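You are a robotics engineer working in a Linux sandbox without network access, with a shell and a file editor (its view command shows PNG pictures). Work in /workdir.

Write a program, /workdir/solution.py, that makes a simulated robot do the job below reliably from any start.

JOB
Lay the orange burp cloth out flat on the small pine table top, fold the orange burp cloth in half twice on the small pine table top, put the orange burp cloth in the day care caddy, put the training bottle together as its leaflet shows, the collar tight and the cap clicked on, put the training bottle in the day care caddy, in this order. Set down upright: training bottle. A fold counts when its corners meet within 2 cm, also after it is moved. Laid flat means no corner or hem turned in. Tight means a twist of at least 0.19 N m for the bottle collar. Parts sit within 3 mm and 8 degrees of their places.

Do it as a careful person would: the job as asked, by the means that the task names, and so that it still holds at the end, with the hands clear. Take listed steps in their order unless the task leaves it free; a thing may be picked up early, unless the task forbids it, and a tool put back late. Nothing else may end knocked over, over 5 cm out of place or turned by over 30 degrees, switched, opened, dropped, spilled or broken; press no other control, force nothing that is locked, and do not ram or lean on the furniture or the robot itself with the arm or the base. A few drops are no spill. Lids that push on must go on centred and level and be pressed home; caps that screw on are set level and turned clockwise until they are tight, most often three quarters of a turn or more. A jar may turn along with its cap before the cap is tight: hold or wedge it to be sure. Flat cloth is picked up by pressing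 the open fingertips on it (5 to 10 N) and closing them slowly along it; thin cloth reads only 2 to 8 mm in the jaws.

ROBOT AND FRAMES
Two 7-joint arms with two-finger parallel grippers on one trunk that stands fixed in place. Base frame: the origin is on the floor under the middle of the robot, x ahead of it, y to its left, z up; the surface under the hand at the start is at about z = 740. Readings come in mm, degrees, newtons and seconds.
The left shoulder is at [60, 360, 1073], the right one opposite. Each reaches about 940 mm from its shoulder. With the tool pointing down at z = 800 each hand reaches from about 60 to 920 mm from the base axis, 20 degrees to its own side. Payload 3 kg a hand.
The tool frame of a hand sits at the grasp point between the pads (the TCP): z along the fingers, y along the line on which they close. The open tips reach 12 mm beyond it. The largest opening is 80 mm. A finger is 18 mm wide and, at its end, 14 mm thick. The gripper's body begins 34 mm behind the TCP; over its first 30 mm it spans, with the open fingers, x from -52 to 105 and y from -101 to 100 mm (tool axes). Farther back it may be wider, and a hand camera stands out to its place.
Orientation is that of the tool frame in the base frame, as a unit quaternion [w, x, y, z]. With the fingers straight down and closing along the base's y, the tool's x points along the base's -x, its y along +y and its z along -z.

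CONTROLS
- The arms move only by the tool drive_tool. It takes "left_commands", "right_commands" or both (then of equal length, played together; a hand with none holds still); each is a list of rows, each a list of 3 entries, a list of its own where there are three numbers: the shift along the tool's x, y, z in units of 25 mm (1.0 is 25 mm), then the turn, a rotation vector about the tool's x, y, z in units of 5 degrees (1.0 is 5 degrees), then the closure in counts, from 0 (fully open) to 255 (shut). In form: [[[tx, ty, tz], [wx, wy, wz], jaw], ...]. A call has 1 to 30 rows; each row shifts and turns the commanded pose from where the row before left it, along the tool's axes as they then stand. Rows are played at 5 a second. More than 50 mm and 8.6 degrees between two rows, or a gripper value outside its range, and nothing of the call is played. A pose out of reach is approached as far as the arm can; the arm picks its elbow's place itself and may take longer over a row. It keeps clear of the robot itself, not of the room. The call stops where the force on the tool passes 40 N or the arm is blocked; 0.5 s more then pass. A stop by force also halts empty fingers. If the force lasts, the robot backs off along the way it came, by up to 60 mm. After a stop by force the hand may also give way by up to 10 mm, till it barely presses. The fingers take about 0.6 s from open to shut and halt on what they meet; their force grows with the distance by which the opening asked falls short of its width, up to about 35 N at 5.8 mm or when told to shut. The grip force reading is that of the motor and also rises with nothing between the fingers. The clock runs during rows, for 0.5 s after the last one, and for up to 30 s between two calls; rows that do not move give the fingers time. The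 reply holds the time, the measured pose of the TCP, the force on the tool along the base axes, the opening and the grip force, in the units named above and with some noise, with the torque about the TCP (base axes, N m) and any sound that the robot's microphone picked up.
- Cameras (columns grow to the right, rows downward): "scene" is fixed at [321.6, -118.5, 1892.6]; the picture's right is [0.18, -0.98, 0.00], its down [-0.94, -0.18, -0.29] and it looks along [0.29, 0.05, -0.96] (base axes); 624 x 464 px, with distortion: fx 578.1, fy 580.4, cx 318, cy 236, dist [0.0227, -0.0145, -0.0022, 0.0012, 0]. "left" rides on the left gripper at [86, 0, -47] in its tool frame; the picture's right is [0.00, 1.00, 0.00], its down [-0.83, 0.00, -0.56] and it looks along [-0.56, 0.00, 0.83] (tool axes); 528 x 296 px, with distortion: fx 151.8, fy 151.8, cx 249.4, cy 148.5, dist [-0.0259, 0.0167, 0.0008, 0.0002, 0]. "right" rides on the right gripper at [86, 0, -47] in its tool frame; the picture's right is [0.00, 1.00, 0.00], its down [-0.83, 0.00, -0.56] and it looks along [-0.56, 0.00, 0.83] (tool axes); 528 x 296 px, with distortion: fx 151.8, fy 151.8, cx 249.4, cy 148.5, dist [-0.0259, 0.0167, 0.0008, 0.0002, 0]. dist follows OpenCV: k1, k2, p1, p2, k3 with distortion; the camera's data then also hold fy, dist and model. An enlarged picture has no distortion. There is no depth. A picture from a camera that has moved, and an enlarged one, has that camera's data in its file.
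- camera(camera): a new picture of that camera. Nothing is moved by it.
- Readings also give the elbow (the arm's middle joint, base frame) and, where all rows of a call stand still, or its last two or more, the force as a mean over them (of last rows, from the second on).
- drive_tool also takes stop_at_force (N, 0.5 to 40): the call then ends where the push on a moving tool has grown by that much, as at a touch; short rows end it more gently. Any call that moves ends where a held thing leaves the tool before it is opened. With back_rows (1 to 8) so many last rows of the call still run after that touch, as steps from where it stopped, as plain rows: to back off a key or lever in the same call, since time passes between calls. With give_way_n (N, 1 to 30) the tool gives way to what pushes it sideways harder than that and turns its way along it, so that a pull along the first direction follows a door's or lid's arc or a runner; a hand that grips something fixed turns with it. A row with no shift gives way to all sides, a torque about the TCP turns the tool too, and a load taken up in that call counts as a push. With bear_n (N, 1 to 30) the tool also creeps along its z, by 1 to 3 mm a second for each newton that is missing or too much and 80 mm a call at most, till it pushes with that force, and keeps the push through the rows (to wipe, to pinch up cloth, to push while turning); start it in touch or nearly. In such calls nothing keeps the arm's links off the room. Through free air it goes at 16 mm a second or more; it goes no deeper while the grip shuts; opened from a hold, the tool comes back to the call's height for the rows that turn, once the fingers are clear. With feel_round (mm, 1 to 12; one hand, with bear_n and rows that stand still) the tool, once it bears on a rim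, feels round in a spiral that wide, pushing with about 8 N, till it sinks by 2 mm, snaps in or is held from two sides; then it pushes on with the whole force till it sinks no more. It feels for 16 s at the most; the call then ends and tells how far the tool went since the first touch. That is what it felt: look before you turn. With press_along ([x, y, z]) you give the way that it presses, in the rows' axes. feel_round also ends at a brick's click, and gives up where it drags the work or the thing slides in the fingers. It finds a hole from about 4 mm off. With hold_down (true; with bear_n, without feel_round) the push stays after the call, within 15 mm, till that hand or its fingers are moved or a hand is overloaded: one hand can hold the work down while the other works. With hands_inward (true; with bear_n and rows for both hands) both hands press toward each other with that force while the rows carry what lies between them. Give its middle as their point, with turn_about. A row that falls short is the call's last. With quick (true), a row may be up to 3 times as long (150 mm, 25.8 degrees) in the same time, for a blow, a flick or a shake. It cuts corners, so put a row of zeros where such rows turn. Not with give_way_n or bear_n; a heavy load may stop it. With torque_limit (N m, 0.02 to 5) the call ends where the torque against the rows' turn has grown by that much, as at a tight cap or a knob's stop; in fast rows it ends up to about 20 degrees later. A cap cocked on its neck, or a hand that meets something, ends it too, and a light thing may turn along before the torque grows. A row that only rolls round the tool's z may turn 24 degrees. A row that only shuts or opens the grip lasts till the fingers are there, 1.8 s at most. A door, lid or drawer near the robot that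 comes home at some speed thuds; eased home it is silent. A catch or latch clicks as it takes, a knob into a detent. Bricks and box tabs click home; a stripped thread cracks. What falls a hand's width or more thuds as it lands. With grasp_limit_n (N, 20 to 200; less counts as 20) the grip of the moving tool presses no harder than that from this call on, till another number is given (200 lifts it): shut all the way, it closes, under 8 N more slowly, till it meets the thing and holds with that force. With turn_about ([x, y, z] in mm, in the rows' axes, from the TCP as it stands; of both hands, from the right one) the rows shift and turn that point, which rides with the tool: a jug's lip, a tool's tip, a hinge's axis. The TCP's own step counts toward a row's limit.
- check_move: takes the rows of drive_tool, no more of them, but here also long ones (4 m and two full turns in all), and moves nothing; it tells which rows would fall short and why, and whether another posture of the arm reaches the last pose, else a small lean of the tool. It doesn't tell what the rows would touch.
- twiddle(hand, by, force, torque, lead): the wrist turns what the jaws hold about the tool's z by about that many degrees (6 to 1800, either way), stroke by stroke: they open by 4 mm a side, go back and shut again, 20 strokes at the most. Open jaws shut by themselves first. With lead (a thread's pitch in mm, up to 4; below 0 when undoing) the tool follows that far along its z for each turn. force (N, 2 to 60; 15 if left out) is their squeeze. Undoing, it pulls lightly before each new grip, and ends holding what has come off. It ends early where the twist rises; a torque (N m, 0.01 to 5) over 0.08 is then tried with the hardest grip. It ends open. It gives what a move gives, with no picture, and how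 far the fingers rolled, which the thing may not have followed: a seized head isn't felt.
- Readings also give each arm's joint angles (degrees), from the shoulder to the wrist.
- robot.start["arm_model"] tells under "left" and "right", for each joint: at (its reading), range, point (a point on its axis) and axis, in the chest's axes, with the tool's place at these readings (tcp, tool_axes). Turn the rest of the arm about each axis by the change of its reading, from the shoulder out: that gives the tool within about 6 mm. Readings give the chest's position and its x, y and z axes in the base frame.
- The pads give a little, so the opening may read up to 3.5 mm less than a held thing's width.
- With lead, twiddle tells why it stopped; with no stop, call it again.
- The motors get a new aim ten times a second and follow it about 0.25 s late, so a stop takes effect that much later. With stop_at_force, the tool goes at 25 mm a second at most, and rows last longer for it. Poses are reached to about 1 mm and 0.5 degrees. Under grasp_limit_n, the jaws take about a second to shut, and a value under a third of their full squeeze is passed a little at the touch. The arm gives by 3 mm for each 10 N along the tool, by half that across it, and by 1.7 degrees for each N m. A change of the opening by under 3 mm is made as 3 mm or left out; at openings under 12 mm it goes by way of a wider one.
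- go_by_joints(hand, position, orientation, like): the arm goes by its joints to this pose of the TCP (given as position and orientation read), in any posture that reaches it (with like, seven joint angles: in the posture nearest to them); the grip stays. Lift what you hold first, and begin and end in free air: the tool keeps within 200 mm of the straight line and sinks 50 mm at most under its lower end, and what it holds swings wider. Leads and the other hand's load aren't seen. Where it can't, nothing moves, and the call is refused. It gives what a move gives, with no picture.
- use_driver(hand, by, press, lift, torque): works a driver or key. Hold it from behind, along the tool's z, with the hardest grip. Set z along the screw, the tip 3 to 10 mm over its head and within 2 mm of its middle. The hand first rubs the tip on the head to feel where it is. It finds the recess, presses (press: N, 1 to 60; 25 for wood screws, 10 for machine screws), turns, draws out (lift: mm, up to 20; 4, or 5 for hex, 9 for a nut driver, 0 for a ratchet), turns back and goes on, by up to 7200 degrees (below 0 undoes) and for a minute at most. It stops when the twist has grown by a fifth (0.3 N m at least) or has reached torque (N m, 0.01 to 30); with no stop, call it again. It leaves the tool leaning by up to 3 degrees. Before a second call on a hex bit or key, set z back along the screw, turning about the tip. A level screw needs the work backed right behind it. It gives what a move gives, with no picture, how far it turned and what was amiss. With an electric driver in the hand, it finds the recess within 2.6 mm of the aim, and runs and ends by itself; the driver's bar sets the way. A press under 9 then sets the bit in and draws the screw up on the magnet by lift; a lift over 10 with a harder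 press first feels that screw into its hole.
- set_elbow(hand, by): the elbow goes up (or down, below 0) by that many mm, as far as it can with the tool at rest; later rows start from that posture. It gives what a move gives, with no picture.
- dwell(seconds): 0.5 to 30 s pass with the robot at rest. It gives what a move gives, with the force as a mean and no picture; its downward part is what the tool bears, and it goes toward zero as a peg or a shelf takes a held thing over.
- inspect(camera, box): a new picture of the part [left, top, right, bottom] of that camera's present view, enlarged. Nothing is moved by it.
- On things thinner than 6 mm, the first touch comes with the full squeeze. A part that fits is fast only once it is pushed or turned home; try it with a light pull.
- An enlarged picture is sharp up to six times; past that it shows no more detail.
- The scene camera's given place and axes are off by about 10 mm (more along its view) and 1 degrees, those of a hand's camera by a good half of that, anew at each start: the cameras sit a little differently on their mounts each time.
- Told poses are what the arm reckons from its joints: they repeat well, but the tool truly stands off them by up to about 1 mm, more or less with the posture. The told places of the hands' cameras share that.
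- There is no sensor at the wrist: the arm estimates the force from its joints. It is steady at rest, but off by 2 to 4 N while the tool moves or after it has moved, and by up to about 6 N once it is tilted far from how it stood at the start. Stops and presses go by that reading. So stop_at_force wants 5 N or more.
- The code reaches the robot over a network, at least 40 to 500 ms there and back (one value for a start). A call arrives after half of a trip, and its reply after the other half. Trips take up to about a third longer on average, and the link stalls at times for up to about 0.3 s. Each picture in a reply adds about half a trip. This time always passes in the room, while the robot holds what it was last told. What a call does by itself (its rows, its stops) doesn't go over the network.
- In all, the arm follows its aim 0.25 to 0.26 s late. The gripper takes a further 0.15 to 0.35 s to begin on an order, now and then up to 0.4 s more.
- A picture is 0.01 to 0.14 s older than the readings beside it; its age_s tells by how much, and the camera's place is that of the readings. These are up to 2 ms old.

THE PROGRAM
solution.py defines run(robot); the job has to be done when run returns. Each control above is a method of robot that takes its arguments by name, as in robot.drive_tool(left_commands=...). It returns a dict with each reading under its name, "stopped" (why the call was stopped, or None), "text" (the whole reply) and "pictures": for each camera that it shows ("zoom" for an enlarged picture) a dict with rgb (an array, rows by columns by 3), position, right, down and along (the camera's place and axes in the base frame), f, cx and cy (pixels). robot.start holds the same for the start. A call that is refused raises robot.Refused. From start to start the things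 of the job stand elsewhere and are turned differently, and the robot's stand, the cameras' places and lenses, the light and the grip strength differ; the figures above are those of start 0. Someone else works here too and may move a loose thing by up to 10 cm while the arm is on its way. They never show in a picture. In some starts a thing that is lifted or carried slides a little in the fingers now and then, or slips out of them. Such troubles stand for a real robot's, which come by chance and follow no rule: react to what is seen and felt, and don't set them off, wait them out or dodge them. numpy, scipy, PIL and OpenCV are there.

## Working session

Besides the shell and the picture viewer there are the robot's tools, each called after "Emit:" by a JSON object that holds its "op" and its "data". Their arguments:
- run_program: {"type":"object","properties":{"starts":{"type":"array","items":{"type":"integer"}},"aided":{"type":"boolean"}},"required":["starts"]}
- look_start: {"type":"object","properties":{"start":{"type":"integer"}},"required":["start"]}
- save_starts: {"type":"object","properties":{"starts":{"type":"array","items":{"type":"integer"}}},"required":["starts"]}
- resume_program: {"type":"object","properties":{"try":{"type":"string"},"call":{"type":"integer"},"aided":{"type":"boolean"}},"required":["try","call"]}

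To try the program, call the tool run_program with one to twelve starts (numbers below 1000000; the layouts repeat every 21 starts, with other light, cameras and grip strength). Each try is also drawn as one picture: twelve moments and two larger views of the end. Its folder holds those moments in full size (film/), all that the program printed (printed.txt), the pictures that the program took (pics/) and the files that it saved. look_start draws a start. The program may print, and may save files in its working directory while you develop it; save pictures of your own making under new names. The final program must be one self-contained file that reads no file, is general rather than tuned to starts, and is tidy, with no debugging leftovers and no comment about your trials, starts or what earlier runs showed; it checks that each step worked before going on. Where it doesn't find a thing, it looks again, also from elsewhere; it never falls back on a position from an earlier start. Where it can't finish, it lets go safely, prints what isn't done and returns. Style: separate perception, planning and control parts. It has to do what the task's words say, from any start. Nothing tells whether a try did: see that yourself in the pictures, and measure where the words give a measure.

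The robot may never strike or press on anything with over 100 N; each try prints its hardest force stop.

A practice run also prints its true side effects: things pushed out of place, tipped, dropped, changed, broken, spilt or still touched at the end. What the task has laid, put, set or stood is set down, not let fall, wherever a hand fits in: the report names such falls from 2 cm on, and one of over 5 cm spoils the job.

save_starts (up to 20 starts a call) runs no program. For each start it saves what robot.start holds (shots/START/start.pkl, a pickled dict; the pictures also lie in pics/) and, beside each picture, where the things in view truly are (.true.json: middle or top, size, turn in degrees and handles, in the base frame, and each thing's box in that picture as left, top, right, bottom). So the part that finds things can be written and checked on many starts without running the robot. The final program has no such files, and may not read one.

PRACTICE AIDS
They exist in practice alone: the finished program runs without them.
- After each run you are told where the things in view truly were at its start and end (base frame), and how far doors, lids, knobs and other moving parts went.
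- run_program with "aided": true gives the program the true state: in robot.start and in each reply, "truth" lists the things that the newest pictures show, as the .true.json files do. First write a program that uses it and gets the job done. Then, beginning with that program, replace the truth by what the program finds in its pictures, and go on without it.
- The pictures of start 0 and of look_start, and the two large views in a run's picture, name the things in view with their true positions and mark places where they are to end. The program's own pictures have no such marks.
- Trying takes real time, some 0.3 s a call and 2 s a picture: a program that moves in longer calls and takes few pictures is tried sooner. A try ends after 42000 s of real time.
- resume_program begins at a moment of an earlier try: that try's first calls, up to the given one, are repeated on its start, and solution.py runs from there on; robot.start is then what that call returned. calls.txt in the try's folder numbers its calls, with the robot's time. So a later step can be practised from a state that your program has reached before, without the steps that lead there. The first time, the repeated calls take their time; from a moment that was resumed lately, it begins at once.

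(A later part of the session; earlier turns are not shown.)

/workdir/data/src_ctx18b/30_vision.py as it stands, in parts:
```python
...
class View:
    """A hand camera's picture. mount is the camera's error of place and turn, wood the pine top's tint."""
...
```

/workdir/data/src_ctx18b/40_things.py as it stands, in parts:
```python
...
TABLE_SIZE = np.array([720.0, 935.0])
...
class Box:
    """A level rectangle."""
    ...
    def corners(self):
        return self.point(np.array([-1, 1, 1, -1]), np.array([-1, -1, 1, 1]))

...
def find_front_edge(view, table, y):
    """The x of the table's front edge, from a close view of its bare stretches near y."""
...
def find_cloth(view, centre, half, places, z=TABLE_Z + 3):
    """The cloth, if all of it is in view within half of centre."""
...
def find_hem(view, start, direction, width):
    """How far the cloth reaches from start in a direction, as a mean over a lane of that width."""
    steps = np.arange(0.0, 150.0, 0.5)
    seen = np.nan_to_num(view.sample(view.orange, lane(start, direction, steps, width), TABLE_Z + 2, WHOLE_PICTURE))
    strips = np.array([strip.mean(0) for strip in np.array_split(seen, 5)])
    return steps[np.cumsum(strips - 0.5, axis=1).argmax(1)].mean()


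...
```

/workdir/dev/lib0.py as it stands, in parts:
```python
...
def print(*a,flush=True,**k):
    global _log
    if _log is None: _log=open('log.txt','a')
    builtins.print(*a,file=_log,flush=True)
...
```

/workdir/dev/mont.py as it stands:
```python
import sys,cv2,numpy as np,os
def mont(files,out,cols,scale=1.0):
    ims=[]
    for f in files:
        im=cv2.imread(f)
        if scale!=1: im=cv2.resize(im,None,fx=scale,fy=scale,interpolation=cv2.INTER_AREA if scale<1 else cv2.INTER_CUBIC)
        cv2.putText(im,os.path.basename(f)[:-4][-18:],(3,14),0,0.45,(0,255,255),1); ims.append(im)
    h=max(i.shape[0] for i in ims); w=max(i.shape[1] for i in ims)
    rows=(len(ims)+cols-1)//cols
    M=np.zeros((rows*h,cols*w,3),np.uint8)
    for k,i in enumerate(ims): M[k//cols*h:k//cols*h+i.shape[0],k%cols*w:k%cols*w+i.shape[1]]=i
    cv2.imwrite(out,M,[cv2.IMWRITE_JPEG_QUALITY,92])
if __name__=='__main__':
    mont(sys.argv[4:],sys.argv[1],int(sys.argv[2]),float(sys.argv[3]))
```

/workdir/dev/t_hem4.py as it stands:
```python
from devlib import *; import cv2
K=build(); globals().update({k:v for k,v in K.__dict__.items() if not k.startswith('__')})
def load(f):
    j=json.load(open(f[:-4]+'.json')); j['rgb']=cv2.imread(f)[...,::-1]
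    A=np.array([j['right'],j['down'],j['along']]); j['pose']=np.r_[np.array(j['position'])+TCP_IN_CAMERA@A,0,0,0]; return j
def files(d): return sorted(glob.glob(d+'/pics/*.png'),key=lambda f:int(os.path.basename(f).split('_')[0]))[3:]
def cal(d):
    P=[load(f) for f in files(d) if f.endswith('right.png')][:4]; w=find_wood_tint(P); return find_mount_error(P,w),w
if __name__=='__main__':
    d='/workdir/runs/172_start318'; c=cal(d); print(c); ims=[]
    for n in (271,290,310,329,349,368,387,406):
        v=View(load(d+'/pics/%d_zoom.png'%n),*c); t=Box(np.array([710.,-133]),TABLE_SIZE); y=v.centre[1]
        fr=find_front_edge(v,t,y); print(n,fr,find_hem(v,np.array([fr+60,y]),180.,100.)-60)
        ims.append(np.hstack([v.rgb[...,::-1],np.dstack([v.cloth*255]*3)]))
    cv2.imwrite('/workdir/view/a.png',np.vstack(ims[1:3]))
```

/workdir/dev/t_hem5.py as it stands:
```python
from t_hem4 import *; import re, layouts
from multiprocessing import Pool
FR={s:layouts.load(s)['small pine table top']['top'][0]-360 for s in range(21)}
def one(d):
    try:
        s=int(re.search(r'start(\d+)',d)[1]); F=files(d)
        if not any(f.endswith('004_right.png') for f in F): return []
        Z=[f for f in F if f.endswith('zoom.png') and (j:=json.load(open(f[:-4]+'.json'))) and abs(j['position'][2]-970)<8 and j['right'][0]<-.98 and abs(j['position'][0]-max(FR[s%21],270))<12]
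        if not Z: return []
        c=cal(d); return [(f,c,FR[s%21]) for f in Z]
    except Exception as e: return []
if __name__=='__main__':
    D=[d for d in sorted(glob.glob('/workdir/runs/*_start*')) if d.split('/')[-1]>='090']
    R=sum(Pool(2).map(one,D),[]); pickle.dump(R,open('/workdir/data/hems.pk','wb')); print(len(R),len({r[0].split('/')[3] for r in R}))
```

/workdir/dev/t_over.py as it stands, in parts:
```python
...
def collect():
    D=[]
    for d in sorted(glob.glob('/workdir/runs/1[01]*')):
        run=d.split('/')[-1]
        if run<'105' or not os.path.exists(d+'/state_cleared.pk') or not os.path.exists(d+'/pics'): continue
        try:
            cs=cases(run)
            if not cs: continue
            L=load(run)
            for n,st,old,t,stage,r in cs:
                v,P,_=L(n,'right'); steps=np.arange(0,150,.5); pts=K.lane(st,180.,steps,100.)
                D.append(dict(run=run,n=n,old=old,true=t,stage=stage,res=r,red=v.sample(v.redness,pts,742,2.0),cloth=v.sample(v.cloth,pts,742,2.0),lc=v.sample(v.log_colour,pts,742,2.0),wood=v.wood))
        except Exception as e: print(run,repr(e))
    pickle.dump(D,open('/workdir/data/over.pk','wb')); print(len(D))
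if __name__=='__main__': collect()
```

Emit:
{"op": "run_program", "data": {"starts": [318,330,331,332,333,334,335,336,337,338,339,340]}}

```text
start 318: the program ran to its end; ended at 889 s after 550 calls; force stops 0; side effects: none; picture: runs/173_start318/film.png
truly, at the start (base frame, mm): orange burp cloth middle [606.0, -146.0, 751.0], its own corners [[528.0, -259.0, 741.0], [770.0, -289.0, 746.0], [686.0, -31.0, 741.0], [441.0, -4.0, 742.0]], 60% lying open; small pine table top top [710.0, -133.0, 740.0], turned 90.0 degrees; day caddy top [570.0, -445.0, 744.0], turned -90.0 degrees; training bottle middle [756.0, 320.0, 789.0], turned 176.0 degrees; name band middle [693.0, 62.0, 749.0], turned -1.0 degrees; handle ring middle [422.0, 105.0, 757.0], turned 21.0 degrees; air vent middle [541.0, 259.0, 751.0], turned 96.0 degrees; bottle nipple middle [579.0, 53.0, 758.0], turned 32.0 degrees; bottle collar middle [608.0, 163.0, 752.0], turned 122.0 degrees; travel cap middle [701.0, 217.0, 761.0], turned -115.0 degrees; day care caddy middle [570.0, -445.0, 770.0], turned -90.0 degrees; chocolate chip blondie middle [610.0, 432.0, 754.0], turned -93.0 degrees; lemon bar middle [500.0, 432.0, 754.0], turned -89.0 degrees
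truly, at the end (base frame, mm): orange burp cloth middle [581.0, -449.0, 747.0], its own corners [[489.0, -387.0, 745.0], [489.0, -388.0, 745.0], [494.0, -387.0, 748.0], [489.0, -383.0, 747.0]], 26% lying open; small pine table top top [710.0, -133.0, 740.0], turned 90.0 degrees; day caddy top [570.0, -445.0, 744.0], turned -90.0 degrees; training bottle middle [445.0, -444.0, 793.0], turned 75.0 degrees; name band middle [446.0, -444.0, 758.0], turned -59.0 degrees; handle ring middle [445.0, -444.0, 839.0], turned -176.0 degrees; bottle collar middle [445.0, -444.0, 842.0], turned -65.0 degrees; travel cap middle [445.0, -444.0, 870.0], turned -173.0 degrees; lemon bar middle [500.0, 432.0, 754.0], turned -89.0 degrees; day care caddy middle [570.0, -445.0, 770.0], turned -90.0 degrees; fudge brownie middle [500.0, 507.0, 754.0], turned -87.0 degrees; small baking sheet middle [555.0, 470.0, 746.0], turned -90.0 degrees; chocolate chip blondie middle [610.0, 432.0, 754.0], turned -93.0 degrees; raspberry bar middle [610.0, 507.0, 754.0], turned -91.0 degrees
truly, parts that move: brown pizza box inner wall turns from 90 (shut) to 0 (open) degrees: -0 at the start, -0 to -0 on the way, -0 at the end
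The job is done.

start 330: the program ran to its end; ended at 892 s after 552 calls; force stops 0; side effects: none; picture: runs/173_start330/film.png
truly, at the start (base frame, mm): orange burp cloth middle [606.0, -102.0, 751.0], its own corners [[505.0, -196.0, 741.0], [737.0, -275.0, 746.0], [709.0, -6.0, 741.0], [475.0, 71.0, 742.0]], 59% lying open; small pine table top top [760.0, -82.0, 740.0], turned 90.0 degrees; day caddy top [620.0, -395.0, 744.0], turned -90.0 degrees; training bottle middle [621.0, 231.0, 789.0], turned 8.0 degrees; name band middle [774.0, 111.0, 749.0], turned 20.0 degrees; handle ring middle [487.0, 285.0, 757.0], turned -90.0 degrees; air vent middle [473.0, 146.0, 751.0], turned 128.0 degrees; bottle nipple middle [608.0, 148.0, 758.0], turned 151.0 degrees; bottle collar middle [636.0, 323.0, 752.0], turned -114.0 degrees; travel cap middle [807.0, 231.0, 761.0], turned -62.0 degrees; day care caddy middle [620.0, -395.0, 770.0], turned -90.0 degrees; chocolate chip blondie middle [660.0, 483.0, 754.0], turned -93.0 degrees; lemon bar middle [550.0, 483.0, 754.0], turned -89.0 degrees
truly, at the end (base frame, mm): orange burp cloth middle [626.0, -397.0, 746.0], its own corners [[537.0, -331.0, 745.0], [536.0, -334.0, 745.0], [538.0, -338.0, 747.0], [537.0, -331.0, 746.0]], 27% lying open; small pine table top top [760.0, -82.0, 740.0], turned 90.0 degrees; day caddy top [620.0, -395.0, 744.0], turned -90.0 degrees; training bottle middle [496.0, -398.0, 793.0], turned -101.0 degrees; name band middle [496.0, -398.0, 758.0], turned 165.0 degrees; handle ring middle [496.0, -398.0, 839.0], turned 179.0 degrees; air vent middle [497.0, -399.0, 843.0], turned 19.0 degrees; bottle nipple middle [497.0, -399.0, 863.0],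 turned 46.0 degrees; bottle collar middle [496.0, -398.0, 842.0], turned -24.0 degrees; travel cap middle [496.0, -398.0, 869.0], turned -162.0 degrees; day care caddy middle [620.0, -395.0, 770.0], turned -90.0 degrees; lemon bar middle [550.0, 483.0, 754.0], turned -89.0 degrees; fudge brownie middle [550.0, 558.0, 754.0], turned -87.0 degrees; small baking sheet middle [605.0, 520.0, 746.0], turned -90.0 degrees; chocolate chip blondie middle [660.0, 483.0, 754.0], turned -93.0 degrees
The job is done.

start 331: the program ran to its end; ended at 914 s after 536 calls; force stops 0; side effects: none; picture: runs/173_start331/film.png
truly, at the start (base frame, mm): orange burp cloth middle [563.0, -112.0, 751.0], its own corners [[468.0, -212.0, 741.0], [704.0, -277.0, 746.0], [660.0, -10.0, 741.0], [422.0, 53.0, 742.0]], 60% lying open; small pine table top top [710.0, -83.0, 740.0], turned 90.0 degrees; day caddy top [570.0, -395.0, 744.0], turned -90.0 degrees; training bottle middle [642.0, 142.0, 789.0], turned -60.0 degrees; name band middle [778.0, 101.0, 749.0], turned 35.0 degrees; handle ring middle [475.0, 239.0, 757.0], turned 166.0 degrees; air vent middle [464.0, 346.0, 751.0], turned 78.0 degrees; bottle nipple middle [476.0, 145.0, 758.0], turned 165.0 degrees; bottle collar middle [590.0, 269.0, 752.0], turned 18.0 degrees; travel cap middle [753.0, 310.0, 761.0], turned 30.0 degrees; day care caddy middle [570.0, -395.0, 770.0], turned -90.0 degrees; bottle leaflet middle [947.0, -119.0, 873.0], turned -87.0 degrees; lemon bar middle [500.0, 483.0, 754.0], turned -89.0 degrees; chocolate chip blondie middle [610.0, 483.0, 754.0], turned -93.0 degrees
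truly, at the end (base frame, mm): orange burp cloth middle [583.0, -394.0, 747.0], its own corners [[491.0, -334.0, 745.0], [489.0, -335.0, 745.0], [491.0, -341.0, 747.0], [487.0, -334.0, 746.0]], 27% lying open; small pine table top top [710.0, -83.0, 740.0], turned 90.0 degrees; day caddy top [570.0, -395.0, 744.0], turned -90.0 degrees; training bottle middle [447.0, -398.0, 793.0], turned -178.0 degrees; name band middle [447.0, -398.0, 758.0], turned -125.0 degrees; handle ring middle [447.0, -398.0, 839.0], turned -5.0 degrees; bottle nipple middle [447.0, -398.0, 863.0], turned 57.0 degrees; bottle collar middle [447.0, -398.0, 842.0], turned -121.0 degrees; travel cap middle [447.0, -398.0, 869.0], turned -48.0 degrees; day care caddy middle [570.0, -395.0, 770.0], turned -90.0 degrees; lemon bar middle [500.0, 483.0, 754.0], turned -89.0 degrees; fudge brownie middle [500.0, 558.0, 754.0], turned -87.0 degrees; small baking sheet middle [555.0, 520.0, 746.0], turned -90.0 degrees; chocolate chip blondie middle [610.0, 483.0, 754.0], turned -93.0 degrees; raspberry bar middle [610.0, 558.0, 754.0], turned -91.0 degrees
The job is done.

start 332: the program ran to its end; ended at 1083 s after 652 calls; force stops 0; side effects: none; picture: runs/173_start332/film.png
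truly, at the start (base frame, mm): orange burp cloth middle [599.0, -58.0, 751.0], its own corners [[517.0, -168.0, 741.0], [760.0, -204.0, 746.0], [682.0, 55.0, 741.0], [438.0, 88.0, 742.0]], 60% lying open; small pine table top top [710.0, -32.0, 740.0], turned 90.0 degrees; day caddy top [570.0, -345.0, 744.0], turned -90.0 degrees; training bottle middle [622.0, 214.0, 789.0], turned 67.0 degrees; name band middle [742.0, 233.0, 749.0], turned -68.0 degrees; handle ring middle [391.0, 377.0, 757.0], turned 31.0 degrees; air vent middle [411.0, 252.0, 751.0], turned -122.0 degrees; bottle nipple middle [876.0, 249.0, 758.0], turned -173.0 degrees; bottle collar middle [511.0, 201.0, 752.0], turned 62.0 degrees; travel cap middle [571.0, 375.0, 761.0], turned 60.0 degrees; day care caddy middle [570.0, -345.0, 770.0], turned -90.0 degrees; lemon bar middle [500.0, 533.0, 754.0], turned -89.0 degrees
truly, at the end (base frame, mm): orange burp cloth middle [586.0, -342.0, 747.0], its own corners [[493.0, -283.0, 745.0], [493.0, -287.0, 745.0], [491.0, -289.0, 747.0], [489.0, -281.0, 746.0]], 27% lying open; small pine table top top [710.0, -32.0, 740.0], turned 90.0 degrees; day caddy top [570.0, -345.0, 744.0], turned -90.0 degrees; training bottle middle [447.0, -346.0, 793.0], turned -15.0 degrees; name band middle [446.0, -346.0, 758.0], turned -142.0 degrees; handle ring middle [447.0, -346.0, 839.0], turned 176.0 degrees; bottle collar middle [447.0, -346.0, 842.0], turned -34.0 degrees; travel cap middle [447.0, -346.0, 869.0], turned 21.0 degrees; day care caddy middle [570.0, -345.0, 770.0], turned -90.0 degrees; lemon bar middle [500.0, 533.0, 754.0], turned -89.0 degrees; fudge brownie middle [500.0, 608.0, 754.0], turned -87.0 degrees; chocolate chip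 blondie middle [610.0, 533.0, 754.0], turned -93.0 degrees; small baking sheet middle [555.0, 570.0, 746.0], turned -90.0 degrees
The job is done.

start 333: the program ran to its end; ended at 549 s after 366 calls; force stops 0; side effects: none; picture: runs/173_start333/film.png
truly, at the start (base frame, mm): orange burp cloth middle [413.0, -72.0, 751.0], its own corners [[318.0, -171.0, 741.0], [557.0, -235.0, 745.0], [509.0, 31.0, 741.0], [269.0, 91.0, 742.0]], 60% lying open; small pine table top top [610.0, -82.0, 740.0], turned 90.0 degrees; day caddy top [470.0, -395.0, 744.0], turned -90.0 degrees; training bottle middle [541.0, 211.0, 789.0], turned -7.0 degrees; name band middle [765.0, 264.0, 749.0], turned -86.0 degrees; handle ring middle [308.0, 289.0, 757.0], turned 73.0 degrees; air vent middle [415.0, 147.0, 751.0], turned 150.0 degrees; bottle nipple middle [642.0, 163.0, 758.0], turned -101.0 degrees; bottle collar middle [315.0, 158.0, 752.0], turned -32.0 degrees; travel cap middle [793.0, 166.0, 761.0], turned 102.0 degrees; bottle leaflet middle [794.0, -157.0, 873.0], turned -96.0 degrees; chocolate chip blondie middle [510.0, 483.0, 754.0], turned -93.0 degrees; day care caddy middle [470.0, -395.0, 770.0], turned -90.0 degrees; lemon bar middle [400.0, 483.0, 754.0], turned -89.0 degrees; raspberry bar middle [510.0, 558.0, 754.0], turned -91.0 degrees; small baking sheet middle [455.0, 520.0, 746.0], turned -90.0 degrees
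truly, at the end (base frame, mm): orange burp cloth middle [390.0, -64.0, 738.0], its own corners [[577.0, -126.0, 742.0], [579.0, -126.0, 741.0], [245.0, -124.0, 696.0], [240.0, -127.0, 695.0]], 46% lying open; small pine table top top [610.0, -82.0, 740.0], turned 90.0 degrees; day caddy top [470.0, -395.0, 744.0], turned -90.0 degrees; training bottle middle [536.0, 271.0, 789.0], turned -11.0 degrees; name band middle [765.0, 264.0, 749.0], turned -86.0 degrees; handle ring middle [308.0, 289.0, 757.0], turned 73.0 degrees; air vent middle [416.0, 171.0, 751.0], turned 142.0 degrees; bottle nipple middle [642.0, 163.0, 758.0], turned -101.0 degrees; bottle collar middle [426.0, 341.0, 752.0], turned 13.0 degrees; travel cap middle [793.0, 166.0, 761.0], turned 102.0 degrees; day care caddy middle [470.0, -395.0, 770.0], turned -90.0 degrees; lemon bar middle [400.0, 483.0, 754.0], turned -89.0 degrees; chocolate chip blondie middle [510.0, 483.0, 754.0], turned -93.0 degrees; bottle leaflet middle [794.0, -157.0, 873.0], turned -96.0 degrees; small baking sheet middle [455.0, 520.0, 746.0], turned -90.0 degrees; fudge brownie middle [400.0, 558.0, 754.0], turned -87.0 degrees
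truly, parts that move: brown pizza box inner wall turns from 90 (shut) to 0 (open) degrees: -0 at the start, -0 to -0 on the way, -0 at the end
Stopped: the cloth could not be brought to the table's edge.
Not done: fold the cloth in half twice; put the cloth in the caddy; put the bottle together; put the bottle in the caddy.

start 334: the program ran to its end; ended at 937 s after 578 calls; force stops 1, the hardest at 40 N; side effects: none; picture: runs/173_start334/film.png
truly, at the start (base frame, mm): orange burp cloth middle [588.0, -46.0, 751.0], its own corners [[495.0, -147.0, 741.0], [732.0, -209.0, 746.0], [683.0, 58.0, 741.0], [444.0, 118.0, 743.0]], 60% lying open; small pine table top top [710.0, -82.0, 740.0], turned 90.0 degrees; day caddy top [570.0, -395.0, 744.0], turned -90.0 degrees; training bottle middle [528.0, 190.0, 789.0], turned -166.0 degrees; name band middle [654.0, 95.0, 749.0], turned 82.0 degrees; handle ring middle [398.0, 199.0, 757.0], turned -121.0 degrees; air vent middle [493.0, 342.0, 751.0], turned -48.0 degrees; bottle nipple middle [623.0, 209.0, 758.0], turned -128.0 degrees; bottle collar middle [608.0, 298.0, 752.0], turned 83.0 degrees; travel cap middle [765.0, 359.0, 761.0], turned 167.0 degrees; day care caddy middle [570.0, -395.0, 770.0], turned -90.0 degrees; chocolate chip blondie middle [610.0, 483.0, 754.0], turned -93.0 degrees; lemon bar middle [500.0, 483.0, 754.0], turned -89.0 degrees; small baking sheet middle [555.0, 520.0, 746.0], turned -90.0 degrees; raspberry bar middle [610.0, 558.0, 754.0], turned -91.0 degrees; fudge brownie middle [500.0, 558.0, 754.0], turned -87.0 degrees
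truly, at the end (base frame, mm): orange burp cloth middle [578.0, -398.0, 747.0], its own corners [[487.0, -337.0, 746.0], [487.0, -337.0, 745.0], [490.0, -338.0, 748.0], [486.0, -333.0, 747.0]], 26% lying open; small pine table top top [710.0, -82.0, 740.0], turned 90.0 degrees; day caddy top [570.0, -395.0, 744.0], turned -90.0 degrees; training bottle middle [446.0, -400.0, 793.0], turned -84.0 degrees; name band middle [446.0, -400.0, 758.0], turned -172.0 degrees; handle ring middle [446.0, -400.0, 839.0], turned 0.0 degrees; bottle nipple middle [445.0, -400.0, 863.0], turned -49.0 degrees; bottle collar middle [446.0, -400.0, 842.0], turned 95.0 degrees; travel cap middle [446.0, -400.0, 869.0], turned -1.0 degrees; day care caddy middle [570.0, -395.0, 770.0], turned -90.0 degrees; lemon bar middle [500.0, 483.0, 754.0], turned -89.0 degrees; fudge brownie middle [500.0, 558.0, 754.0], turned -87.0 degrees; small baking sheet middle [555.0, 520.0, 746.0], turned -90.0 degrees; chocolate chip blondie middle [610.0, 483.0, 754.0], turned -93.0 degrees; raspberry bar middle [610.0, 558.0, 754.0], turned -91.0 degrees
The job is done.

start 335: the program ran to its end; ended at 962 s after 534 calls; force stops 0; side effects: none; picture: runs/173_start335/film.png
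truly, at the start (base frame, mm): orange burp cloth middle [495.0, -149.0, 751.0], its own corners [[394.0, -242.0, 741.0], [629.0, -319.0, 744.0], [597.0, -52.0, 741.0], [361.0, 22.0, 742.0]], 61% lying open; small pine table top top [660.0, -132.0, 740.0], turned 90.0 degrees; day caddy top [520.0, -445.0, 744.0], turned -90.0 degrees; training bottle middle [530.0, 114.0, 789.0], turned 40.0 degrees; name band middle [636.0, 302.0, 749.0], turned -3.0 degrees; handle ring middle [411.0, 173.0, 757.0], turned 125.0 degrees; air vent middle [464.0, 328.0, 751.0], turned 32.0 degrees; bottle nipple middle [535.0, 223.0, 758.0], turned 61.0 degrees; bottle collar middle [640.0, 193.0, 752.0], turned 113.0 degrees; travel cap middle [796.0, 252.0, 761.0], turned 17.0 degrees; day care caddy middle [520.0, -445.0, 770.0], turned -90.0 degrees; bottle leaflet middle [848.0, -186.0, 873.0], turned -99.0 degrees; chocolate chip blondie middle [560.0, 433.0, 754.0], turned -93.0 degrees; lemon bar middle [450.0, 433.0, 754.0], turned -89.0 degrees
truly, at the end (base frame, mm): orange burp cloth middle [529.0, -444.0, 747.0], its own corners [[439.0, -387.0, 745.0], [438.0, -388.0, 745.0], [438.0, -386.0, 747.0], [433.0, -381.0, 745.0]], 28% lying open; small pine table top top [660.0, -132.0, 740.0], turned 90.0 degrees; day caddy top [520.0, -445.0, 744.0], turned -90.0 degrees; training bottle middle [394.0, -448.0, 793.0], turned -60.0 degrees; name band middle [394.0, -448.0, 758.0], turned 85.0 degrees; handle ring middle [395.0, -448.0, 839.0], turned -5.0 degrees; bottle collar middle [394.0, -448.0, 842.0], turned -16.0 degrees; travel cap middle [394.0, -448.0, 869.0], turned -37.0 degrees; lemon bar middle [450.0, 433.0, 754.0], turned -89.0 degrees; day care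 caddy middle [520.0, -445.0, 770.0], turned -90.0 degrees; fudge brownie middle [450.0, 508.0, 754.0], turned -87.0 degrees; small baking sheet middle [505.0, 470.0, 746.0], turned -90.0 degrees; chocolate chip blondie middle [560.0, 433.0, 754.0], turned -93.0 degrees; raspberry bar middle [560.0, 508.0, 754.0], turned -91.0 degrees; bottle leaflet middle [848.0, -186.0, 873.0], turned -99.0 degrees
truly, parts that move: brown pizza box inner wall turns from 90 (shut) to 0 (open) degrees: -0 at the start, -0 to -0 on the way, -0 at the end
The job is done.

start 336: the program ran to its end; ended at 1121 s after 575 calls; force stops 0; side effects: none; picture: runs/173_start336/film.png
truly, at the start (base frame, mm): orange burp cloth middle [529.0, -68.0, 751.0], its own corners [[441.0, -174.0, 741.0], [679.0, -225.0, 745.0], [620.0, 39.0, 741.0], [379.0, 89.0, 742.0]], 60% lying open; small pine table top top [710.0, -83.0, 740.0], turned 90.0 degrees; day caddy top [570.0, -395.0, 744.0], turned -90.0 degrees; training bottle middle [588.0, 118.0, 789.0], turned 34.0 degrees; name band middle [740.0, 122.0, 749.0], turned 53.0 degrees; handle ring middle [458.0, 171.0, 757.0], turned 69.0 degrees; air vent middle [418.0, 339.0, 751.0], turned -42.0 degrees; bottle nipple middle [567.0, 296.0, 758.0], turned 58.0 degrees; bottle collar middle [659.0, 233.0, 752.0], turned 110.0 degrees; travel cap middle [829.0, 279.0, 761.0], turned -152.0 degrees; lemon bar middle [500.0, 483.0, 754.0], turned -89.0 degrees; chocolate chip blondie middle [610.0, 483.0, 754.0], turned -93.0 degrees; day care caddy middle [570.0, -395.0, 770.0], turned -90.0 degrees; small baking sheet middle [555.0, 520.0, 746.0], turned -90.0 degrees; fudge brownie middle [500.0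, 558.0, 754.0], turned -87.0 degrees; raspberry bar middle [610.0, 558.0, 754.0], turned -91.0 degrees
truly, at the end (base frame, mm): orange burp cloth middle [576.0, -391.0, 747.0], its own corners [[483.0, -335.0, 746.0], [482.0, -336.0, 745.0], [483.0, -338.0, 749.0], [477.0, -332.0, 749.0]], 27% lying open; small pine table top top [710.0, -83.0, 740.0], turned 90.0 degrees; day caddy top [570.0, -395.0, 744.0], turned -90.0 degrees; training bottle middle [445.0, -396.0, 793.0], turned -79.0 degrees; name band middle [445.0, -397.0, 758.0], turned -104.0 degrees; handle ring middle [445.0, -396.0, 839.0], turned -5.0 degrees; bottle collar middle [445.0, -396.0, 842.0], turned -25.0 degrees; travel cap middle [445.0, -396.0, 869.0], turned 138.0 degrees; day care caddy middle [570.0, -395.0, 770.0], turned -90.0 degrees; lemon bar middle [500.0, 483.0, 754.0], turned -89.0 degrees; fudge brownie middle [500.0, 558.0, 754.0], turned -87.0 degrees; small baking sheet middle [555.0, 520.0, 746.0], turned -90.0 degrees; chocolate chip blondie middle [610.0, 483.0, 754.0], turned -93.0 degrees; raspberry bar middle [610.0, 558.0, 754.0], turned -91.0 degrees
The job is done.

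start 337: the program ran to its end; ended at 948 s after 568 calls; force stops 0; side effects: none; picture: runs/173_start337/film.png
truly, at the start (base frame, mm): orange burp cloth middle [664.0, -87.0, 751.0], its own corners [[559.0, -175.0, 741.0], [785.0, -267.0, 745.0], [772.0, 3.0, 741.0], [542.0, 93.0, 742.0]], 60% lying open; small pine table top top [760.0, -82.0, 740.0], turned 90.0 degrees; day caddy top [620.0, -395.0, 744.0], turned -90.0 degrees; training bottle middle [644.0, 123.0, 789.0], turned -90.0 degrees; name band middle [821.0, 211.0, 749.0], turned -139.0 degrees; handle ring middle [440.0, 296.0, 757.0], turned -94.0 degrees; air vent middle [556.0, 187.0, 751.0], turned -126.0 degrees; bottle nipple middle [464.0, 176.0, 758.0], turned -54.0 degrees; bottle collar middle [561.0, 299.0, 752.0], turned -146.0 degrees; travel cap middle [712.0, 297.0, 761.0], turned -85.0 degrees; day care caddy middle [620.0, -395.0, 770.0], turned -90.0 degrees
truly, at the end (base frame, mm): orange burp cloth middle [629.0, -397.0, 747.0], its own corners [[537.0, -337.0, 745.0], [535.0, -338.0, 745.0], [541.0, -337.0, 748.0], [536.0, -334.0, 747.0]], 26% lying open; small pine table top top [760.0, -82.0, 740.0], turned 90.0 degrees; day caddy top [620.0, -395.0, 744.0], turned -90.0 degrees; training bottle middle [495.0, -395.0, 793.0], turned -51.0 degrees; name band middle [495.0, -395.0, 758.0], turned -92.0 degrees; handle ring middle [495.0, -395.0, 839.0], turned 177.0 degrees; air vent middle [495.0, -395.0, 843.0], turned -73.0 degrees; bottle nipple middle [495.0, -395.0, 863.0], turned -7.0 degrees; bottle collar middle [495.0, -395.0, 842.0], turned -161.0 degrees; travel cap middle [495.0, -395.0, 870.0], turned 164.0 degrees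; day care caddy middle [620.0, -395.0, 770.0], turned -90.0 degrees; lemon bar middle [550.0, 483.0, 754.0], turned -89.0 degrees; fudge brownie middle [550.0, 558.0, 754.0], turned -87.0 degrees; small baking sheet middle [605.0, 520.0, 746.0], turned -90.0 degrees; chocolate chip blondie middle [660.0, 483.0, 754.0], turned -93.0 degrees
The job is done.

start 338: the program ran to its end; ended at 1047 s after 663 calls; force stops 0; side effects: none; picture: runs/173_start338/film.png
truly, at the start (base frame, mm): orange burp cloth middle [690.0, 0.0, 751.0], its own corners [[612.0, -114.0, 741.0], [858.0, -138.0, 746.0], [768.0, 117.0, 741.0], [522.0, 138.0, 742.0]], 60% lying open; small pine table top top [810.0, -32.0, 740.0], turned 90.0 degrees; day caddy top [670.0, -345.0, 744.0], turned -90.0 degrees; training bottle middle [731.0, 284.0, 789.0], turned -76.0 degrees; name band middle [779.0, 174.0, 749.0], turned -108.0 degrees; handle ring middle [498.0, 272.0, 757.0], turned -50.0 degrees; air vent middle [686.0, 387.0, 751.0], turned -135.0 degrees; bottle nipple middle [822.0, 292.0, 758.0], turned -51.0 degrees; bottle collar middle [635.0, 176.0, 752.0], turned 114.0 degrees; travel cap middle [545.0, 410.0, 761.0], turned -78.0 degrees; day care caddy middle [670.0, -345.0, 770.0], turned -90.0 degrees; lemon bar middle [600.0, 533.0, 754.0], turned -89.0 degrees; chocolate chip blondie middle [710.0, 533.0, 754.0], turned -93.0 degrees; small baking sheet middle [655.0, 570.0, 746.0], turned -90.0 degrees; fudge brownie middle [600.0, 608.0, 754.0], turned -87.0 degrees; bottle leaflet middle [992.0, -46.0, 873.0], turned -82.0 degrees
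truly, at the end (base frame, mm): orange burp cloth middle [686.0, -345.0, 747.0], its own corners [[590.0, -288.0, 745.0], [589.0, -290.0, 745.0], [598.0, -288.0, 748.0], [595.0, -281.0, 747.0]], 27% lying open; small pine table top top [810.0, -32.0, 740.0], turned 90.0 degrees; day caddy top [670.0, -345.0, 744.0], turned -90.0 degrees; training bottle middle [544.0, -348.0, 793.0], turned 171.0 degrees; name band middle [544.0, -348.0, 758.0], turned 89.0 degrees; handle ring middle [545.0, -349.0, 839.0], turned -177.0 degrees; bottle collar middle [544.0, -348.0, 842.0], turned -27.0 degrees; travel cap middle [544.0, -348.0, 870.0], turned -124.0 degrees; day care caddy middle [670.0, -345.0, 770.0], turned -90.0 degrees; lemon bar middle [600.0, 533.0, 754.0], turned -89.0 degrees
The job is done.

start 339: the program ran to its end; ended at 1034 s after 573 calls; force stops 1, the hardest at 44 N; side effects: none; picture: runs/173_start339/film.png
truly, at the start (base frame, mm): orange burp cloth middle [606.0, -146.0, 751.0], its own corners [[528.0, -259.0, 741.0], [770.0, -288.0, 746.0], [686.0, -30.0, 741.0], [441.0, -4.0, 742.0]], 60% lying open; small pine table top top [710.0, -132.0, 740.0], turned 90.0 degrees; day caddy top [570.0, -445.0, 744.0], turned -90.0 degrees; training bottle middle [756.0, 320.0, 789.0], turned 176.0 degrees; name band middle [693.0, 62.0, 749.0], turned -1.0 degrees; handle ring middle [422.0, 106.0, 757.0], turned 21.0 degrees; air vent middle [541.0, 259.0, 751.0], turned 96.0 degrees; bottle nipple middle [579.0, 53.0, 758.0], turned 32.0 degrees; bottle collar middle [608.0, 164.0, 752.0], turned 122.0 degrees; travel cap middle [701.0, 217.0, 761.0], turned -115.0 degrees; day care caddy middle [570.0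, -445.0, 770.0], turned -90.0 degrees; chocolate chip blondie middle [610.0, 433.0, 754.0], turned -93.0 degrees; lemon bar middle [500.0, 433.0, 754.0], turned -89.0 degrees; small baking sheet middle [555.0, 470.0, 746.0], turned -90.0 degrees; raspberry bar middle [610.0, 508.0, 754.0], turned -91.0 degrees; fudge brownie middle [500.0, 508.0, 754.0], turned -87.0 degrees
truly, at the end (base frame, mm): orange burp cloth middle [581.0, -445.0, 747.0], its own corners [[488.0, -388.0, 745.0], [487.0, -389.0, 745.0], [490.0, -392.0, 748.0], [485.0, -385.0, 747.0]], 26% lying open; small pine table top top [710.0, -132.0, 740.0], turned 90.0 degrees; day caddy top [570.0, -445.0, 744.0], turned -90.0 degrees; training bottle middle [444.0, -448.0, 793.0], turned 68.0 degrees; name band middle [444.0, -447.0, 758.0], turned -26.0 degrees; handle ring middle [444.0, -448.0, 839.0], turned 179.0 degrees; bottle nipple middle [444.0, -448.0, 863.0], turned -64.0 degrees; bottle collar middle [444.0, -448.0, 842.0], turned -62.0 degrees; travel cap middle [444.0, -448.0, 870.0], turned -173.0 degrees; lemon bar middle [500.0, 433.0, 754.0], turned -89.0 degrees; day care caddy middle [570.0, -445.0, 770.0], turned -90.0 degrees; fudge brownie middle [500.0, 508.0, 754.0], turned -87.0 degrees; small baking sheet middle [555.0, 470.0, 746.0], turned -90.0 degrees; chocolate chip blondie middle [610.0, 433.0, 754.0], turned -93.0 degrees; raspberry bar middle [610.0, 508.0, 754.0], turned -91.0 degrees
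truly, parts that move: brown pizza box left front ear turns from 90 (shut) to 0 (open) degrees: -0 at the start, -0 to -0 on the way, -0 at the end; brown pizza box front wall turns from 90 (shut) to 0 (open) degrees: -0 at the start, -0 to -0 on the way, -0 at the end
The job is done.

start 340: the program ran to its end; ended at 912 s after 555 calls; force stops 0; side effects: none; picture: runs/173_start340/film.png
truly, at the start (base frame, mm): orange burp cloth middle [623.0, -40.0, 751.0], its own corners [[555.0, -160.0, 741.0], [800.0, -166.0, 746.0], [693.0, 82.0, 741.0], [446.0, 86.0, 742.0]], 61% lying open; small pine table top top [760.0, -32.0, 740.0], turned 90.0 degrees; day caddy top [620.0, -345.0, 744.0], turned -90.0 degrees; training bottle middle [842.0, 304.0, 789.0], turned -81.0 degrees; name band middle [763.0, 166.0, 749.0], turned 35.0 degrees; handle ring middle [642.0, 328.0, 757.0], turned -68.0 degrees; air vent middle [482.0, 307.0, 751.0], turned 101.0 degrees; bottle nipple middle [440.0, 165.0, 758.0], turned -83.0 degrees; bottle collar middle [658.0, 170.0, 752.0], turned 126.0 degrees; travel cap middle [746.0, 332.0, 761.0], turned -84.0 degrees; day care caddy middle [620.0, -345.0, 770.0], turned -90.0 degrees; bottle leaflet middle [959.0, -4.0, 873.0], turned -93.0 degrees; lemon bar middle [550.0, 533.0, 754.0], turned -89.0 degrees
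truly, at the end (base frame, mm): orange burp cloth middle [630.0, -344.0, 746.0], its own corners [[536.0, -286.0, 745.0], [537.0, -286.0, 745.0], [541.0, -288.0, 749.0], [536.0, -282.0, 749.0]], 27% lying open; small pine table top top [760.0, -32.0, 740.0], turned 90.0 degrees; day caddy top [620.0, -345.0, 744.0], turned -90.0 degrees; training bottle middle [496.0, -349.0, 793.0], turned -157.0 degrees; name band middle [497.0, -349.0, 758.0], turned -31.0 degrees; handle ring middle [496.0, -349.0, 839.0], turned 177.0 degrees; bottle nipple middle [497.0, -349.0, 863.0], turned -161.0 degrees; bottle collar middle [496.0, -349.0, 842.0], turned 42.0 degrees; travel cap middle [496.0, -349.0, 870.0], turned -105.0 degrees; day care caddy middle [620.0, -345.0, 770.0], turned -90.0 degrees; lemon bar middle [550.0, 533.0, 754.0], turned -89.0 degrees; fudge brownie middle [550.0, 608.0, 754.0], turned -87.0 degrees; small baking sheet middle [605.0, 570.0, 746.0], turned -90.0 degrees
The job is done.
```

```bash
cd /workdir; cp solution.py data/solution_run173.py; d=runs/173_start333/pics; python dev/mont.py view/a.png 4 0.7 $(ls $d/*zoom.png | tail -18 | head -12)
```

```text
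(no output)
```

View /workdir/view/a.png

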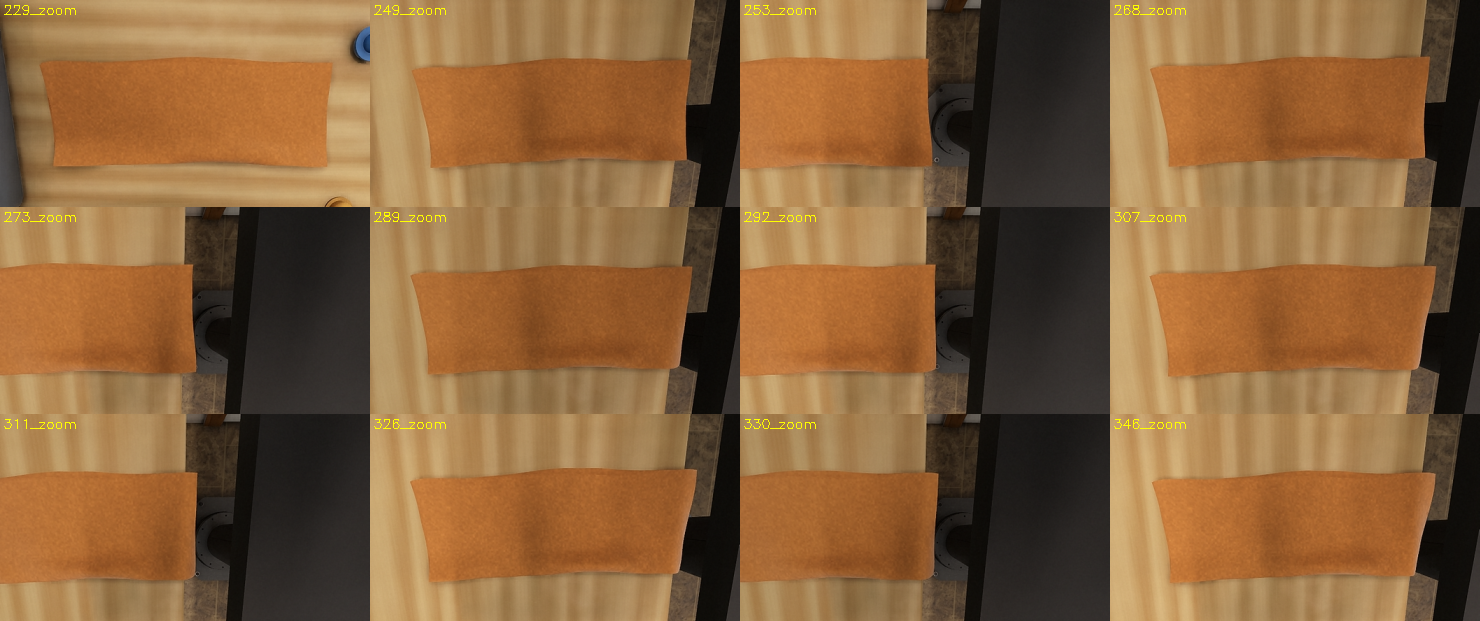

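```bash
cd /workdir/dev; sed -i "s/>='090'/>='156'/" t_hem5.py; OMP_NUM_THREADS=1 python t_hem5.py; cat > t_hem9.py <<'E'
from t_hem4 import *; import collections
R=pickle.load(open('/workdir/data/hems.pk','rb')); O=collections.defaultdict(list)
for f,c,fr in R:
    d=f.split('/pics')[0]; F=files(d); g=F[F.index(f)-1]
    v=View(load(f),*c); y=v.centre[1]; e=find_front_edge(v,Box(np.array([fr+360,-80.]),TABLE_SIZE),y); o=find_hem(v,np.array([e+60,y]),180.,100.)-60
    cl=find_cloth(View(load(g),*c),np.array([fr+170,y]),np.array([260,125.]),{})
    if cl is None: continue
    ol=cl.outline; far=ol[(ol[:,0]>cl.box.centre[0])&(abs(ol[:,1]-cl.box.centre[1])<50),0].mean()
    O[d[14:],cl.box.size.max()>260].append((o,far-e,cl.corners[1:3,0].mean()-e,cl.box.size.max()))
pickle.dump(dict(O),open('/workdir/data/over.pk','wb'))
for (d,strip),a in O.items():
    if strip: a=np.array(a); print(d[:3],d[-3:],'L%.0f'%(a[0,0]+a[0,1]),' '.join('%.0f/%.0f'%(r[0],a[0,0]+a[0,1]-r[1]) for r in a),end=' | ')
S=np.array([(r[0],a[0][0]+a[0][1]-r[1]) for (d,s),a in O.items() if not s for r in a[1:]]); print('\nstack',np.percentile(S[:,1]-S[:,0],[0,10,50,90,100]))
E
python t_hem9.py 2>&1 | grep -v Warn
```

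```text
295 72
156 263 L367 6/6 16/14 | 156 264 L367 11/11 16/15 | 156 265 L369 8/8 15/18 | 156 266 L368 11/11 14/17 | 156 267 L370 10/10 13/16 16/19 | 156 269 L371 11/11 16/18 | 156 274 L370 8/8 16/19 | 156 275 L370 8/8 16/20 | 156 276 L369 5/5 14/15 15/17 | 156 277 L368 11/11 13/16 16/18 | 156 278 L367 8/8 15/14 | 156 279 L370 14/14 13/20 14/20 | 163 278 L368 6/6 14/14 | 163 280 L367 8/8 14/13 15/16 | 163 281 L370 11/11 15/18 | 163 282 L371 13/13 15/19 | 163 283 L368 6/6 15/15 | 163 284 L367 3/3 18/15 | 163 285 L369 9/9 15/17 | 163 286 L371 5/5 13/15 15/18 | 163 287 L369 9/9 13/15 15/17 | 163 288 L368 8/8 16/18 | 163 289 L370 11/11 13/17 | 163 290 L369 7/7 13/13 15/15 | 168 291 L372 7/7 15/17 | 168 292 L368 10/10 15/15 | 168 293 L369 2/2 14/17 | 168 294 L372 7/7 15/19 | 168 295 L370 9/9 15/17 | 168 296 L370 8/8 16/19 | 168 297 L370 8/8 14/18 | 168 298 L369 10/10 14/19 15/20 | 168 299 L366 3/3 16/14 | 168 300 L369 11/11 15/16 | 168 304 L368 5/5 15/15 15/15 | 168 305 L365 5/5 14/13 | 171 306 L372 10/10 14/19 15/19 | 171 307 L370 9/9 15/16 | 171 308 L370 5/5 16/18 | 171 309 L370 9/9 15/18 | 171 310 L367 9/9 16/17 | 171 311 L371 10/10 15/18 | 171 312 L371 4/4 14/17 | 171 313 L371 3/3 14/19 15/19 | 171 314 L367 1/1 15/15 | 171 315 L372 11/11 14/19 14/18 | 171 316 L367 6/6 15/16 | 171 317 L371 8/8 15/19 | 172 318 L366 9/9 12/12 5/5 -6/-5 13/12 7/7 2/3 -10/-10 | 172 319 L368 9/9 15/18 | 172 320 L371 8/8 14/16 | 172 321 L368 10/10 13/15 13/17 13/19 | 172 322 L371 10/10 13/17 16/18 | 172 323 L367 11/11 14/15 15/15 | 172 324 L375 13/13 15/21 16/22 | 172 325 L372 8/8 14/18 15/18 | 172 326 L370 10/10 14/17 | 172 327 L369 6/6 14/16 14/17 | 172 328 L368 7/7 15/16 | 172 329 L363 4/4 13/9 15/11 | 173 318 L371 9/9 14/17 | 173 330 L371 10/10 13/17 15/17 | 173 331 L369 7/7 15/16 | 173 332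 L371 7/7 15/16 | 173 333 L370 5/5 14/14 13/16 13/18 12/20 12/24 8/29 4/37 | 173 334 L371 10/10 16/18 | 173 335 L365 -1/-1 14/12 15/14 | 173 336 L368 8/8 15/16 | 173 337 L367 11/11 15/17 | 173 338 L370 1/1 13/17 16/18 | 173 339 L366 5/5 14/12 15/13 | 173 340 L368 10/10 15/17 | 
stack [-1.2 -1.  -0.2  1.1  2.5]
```

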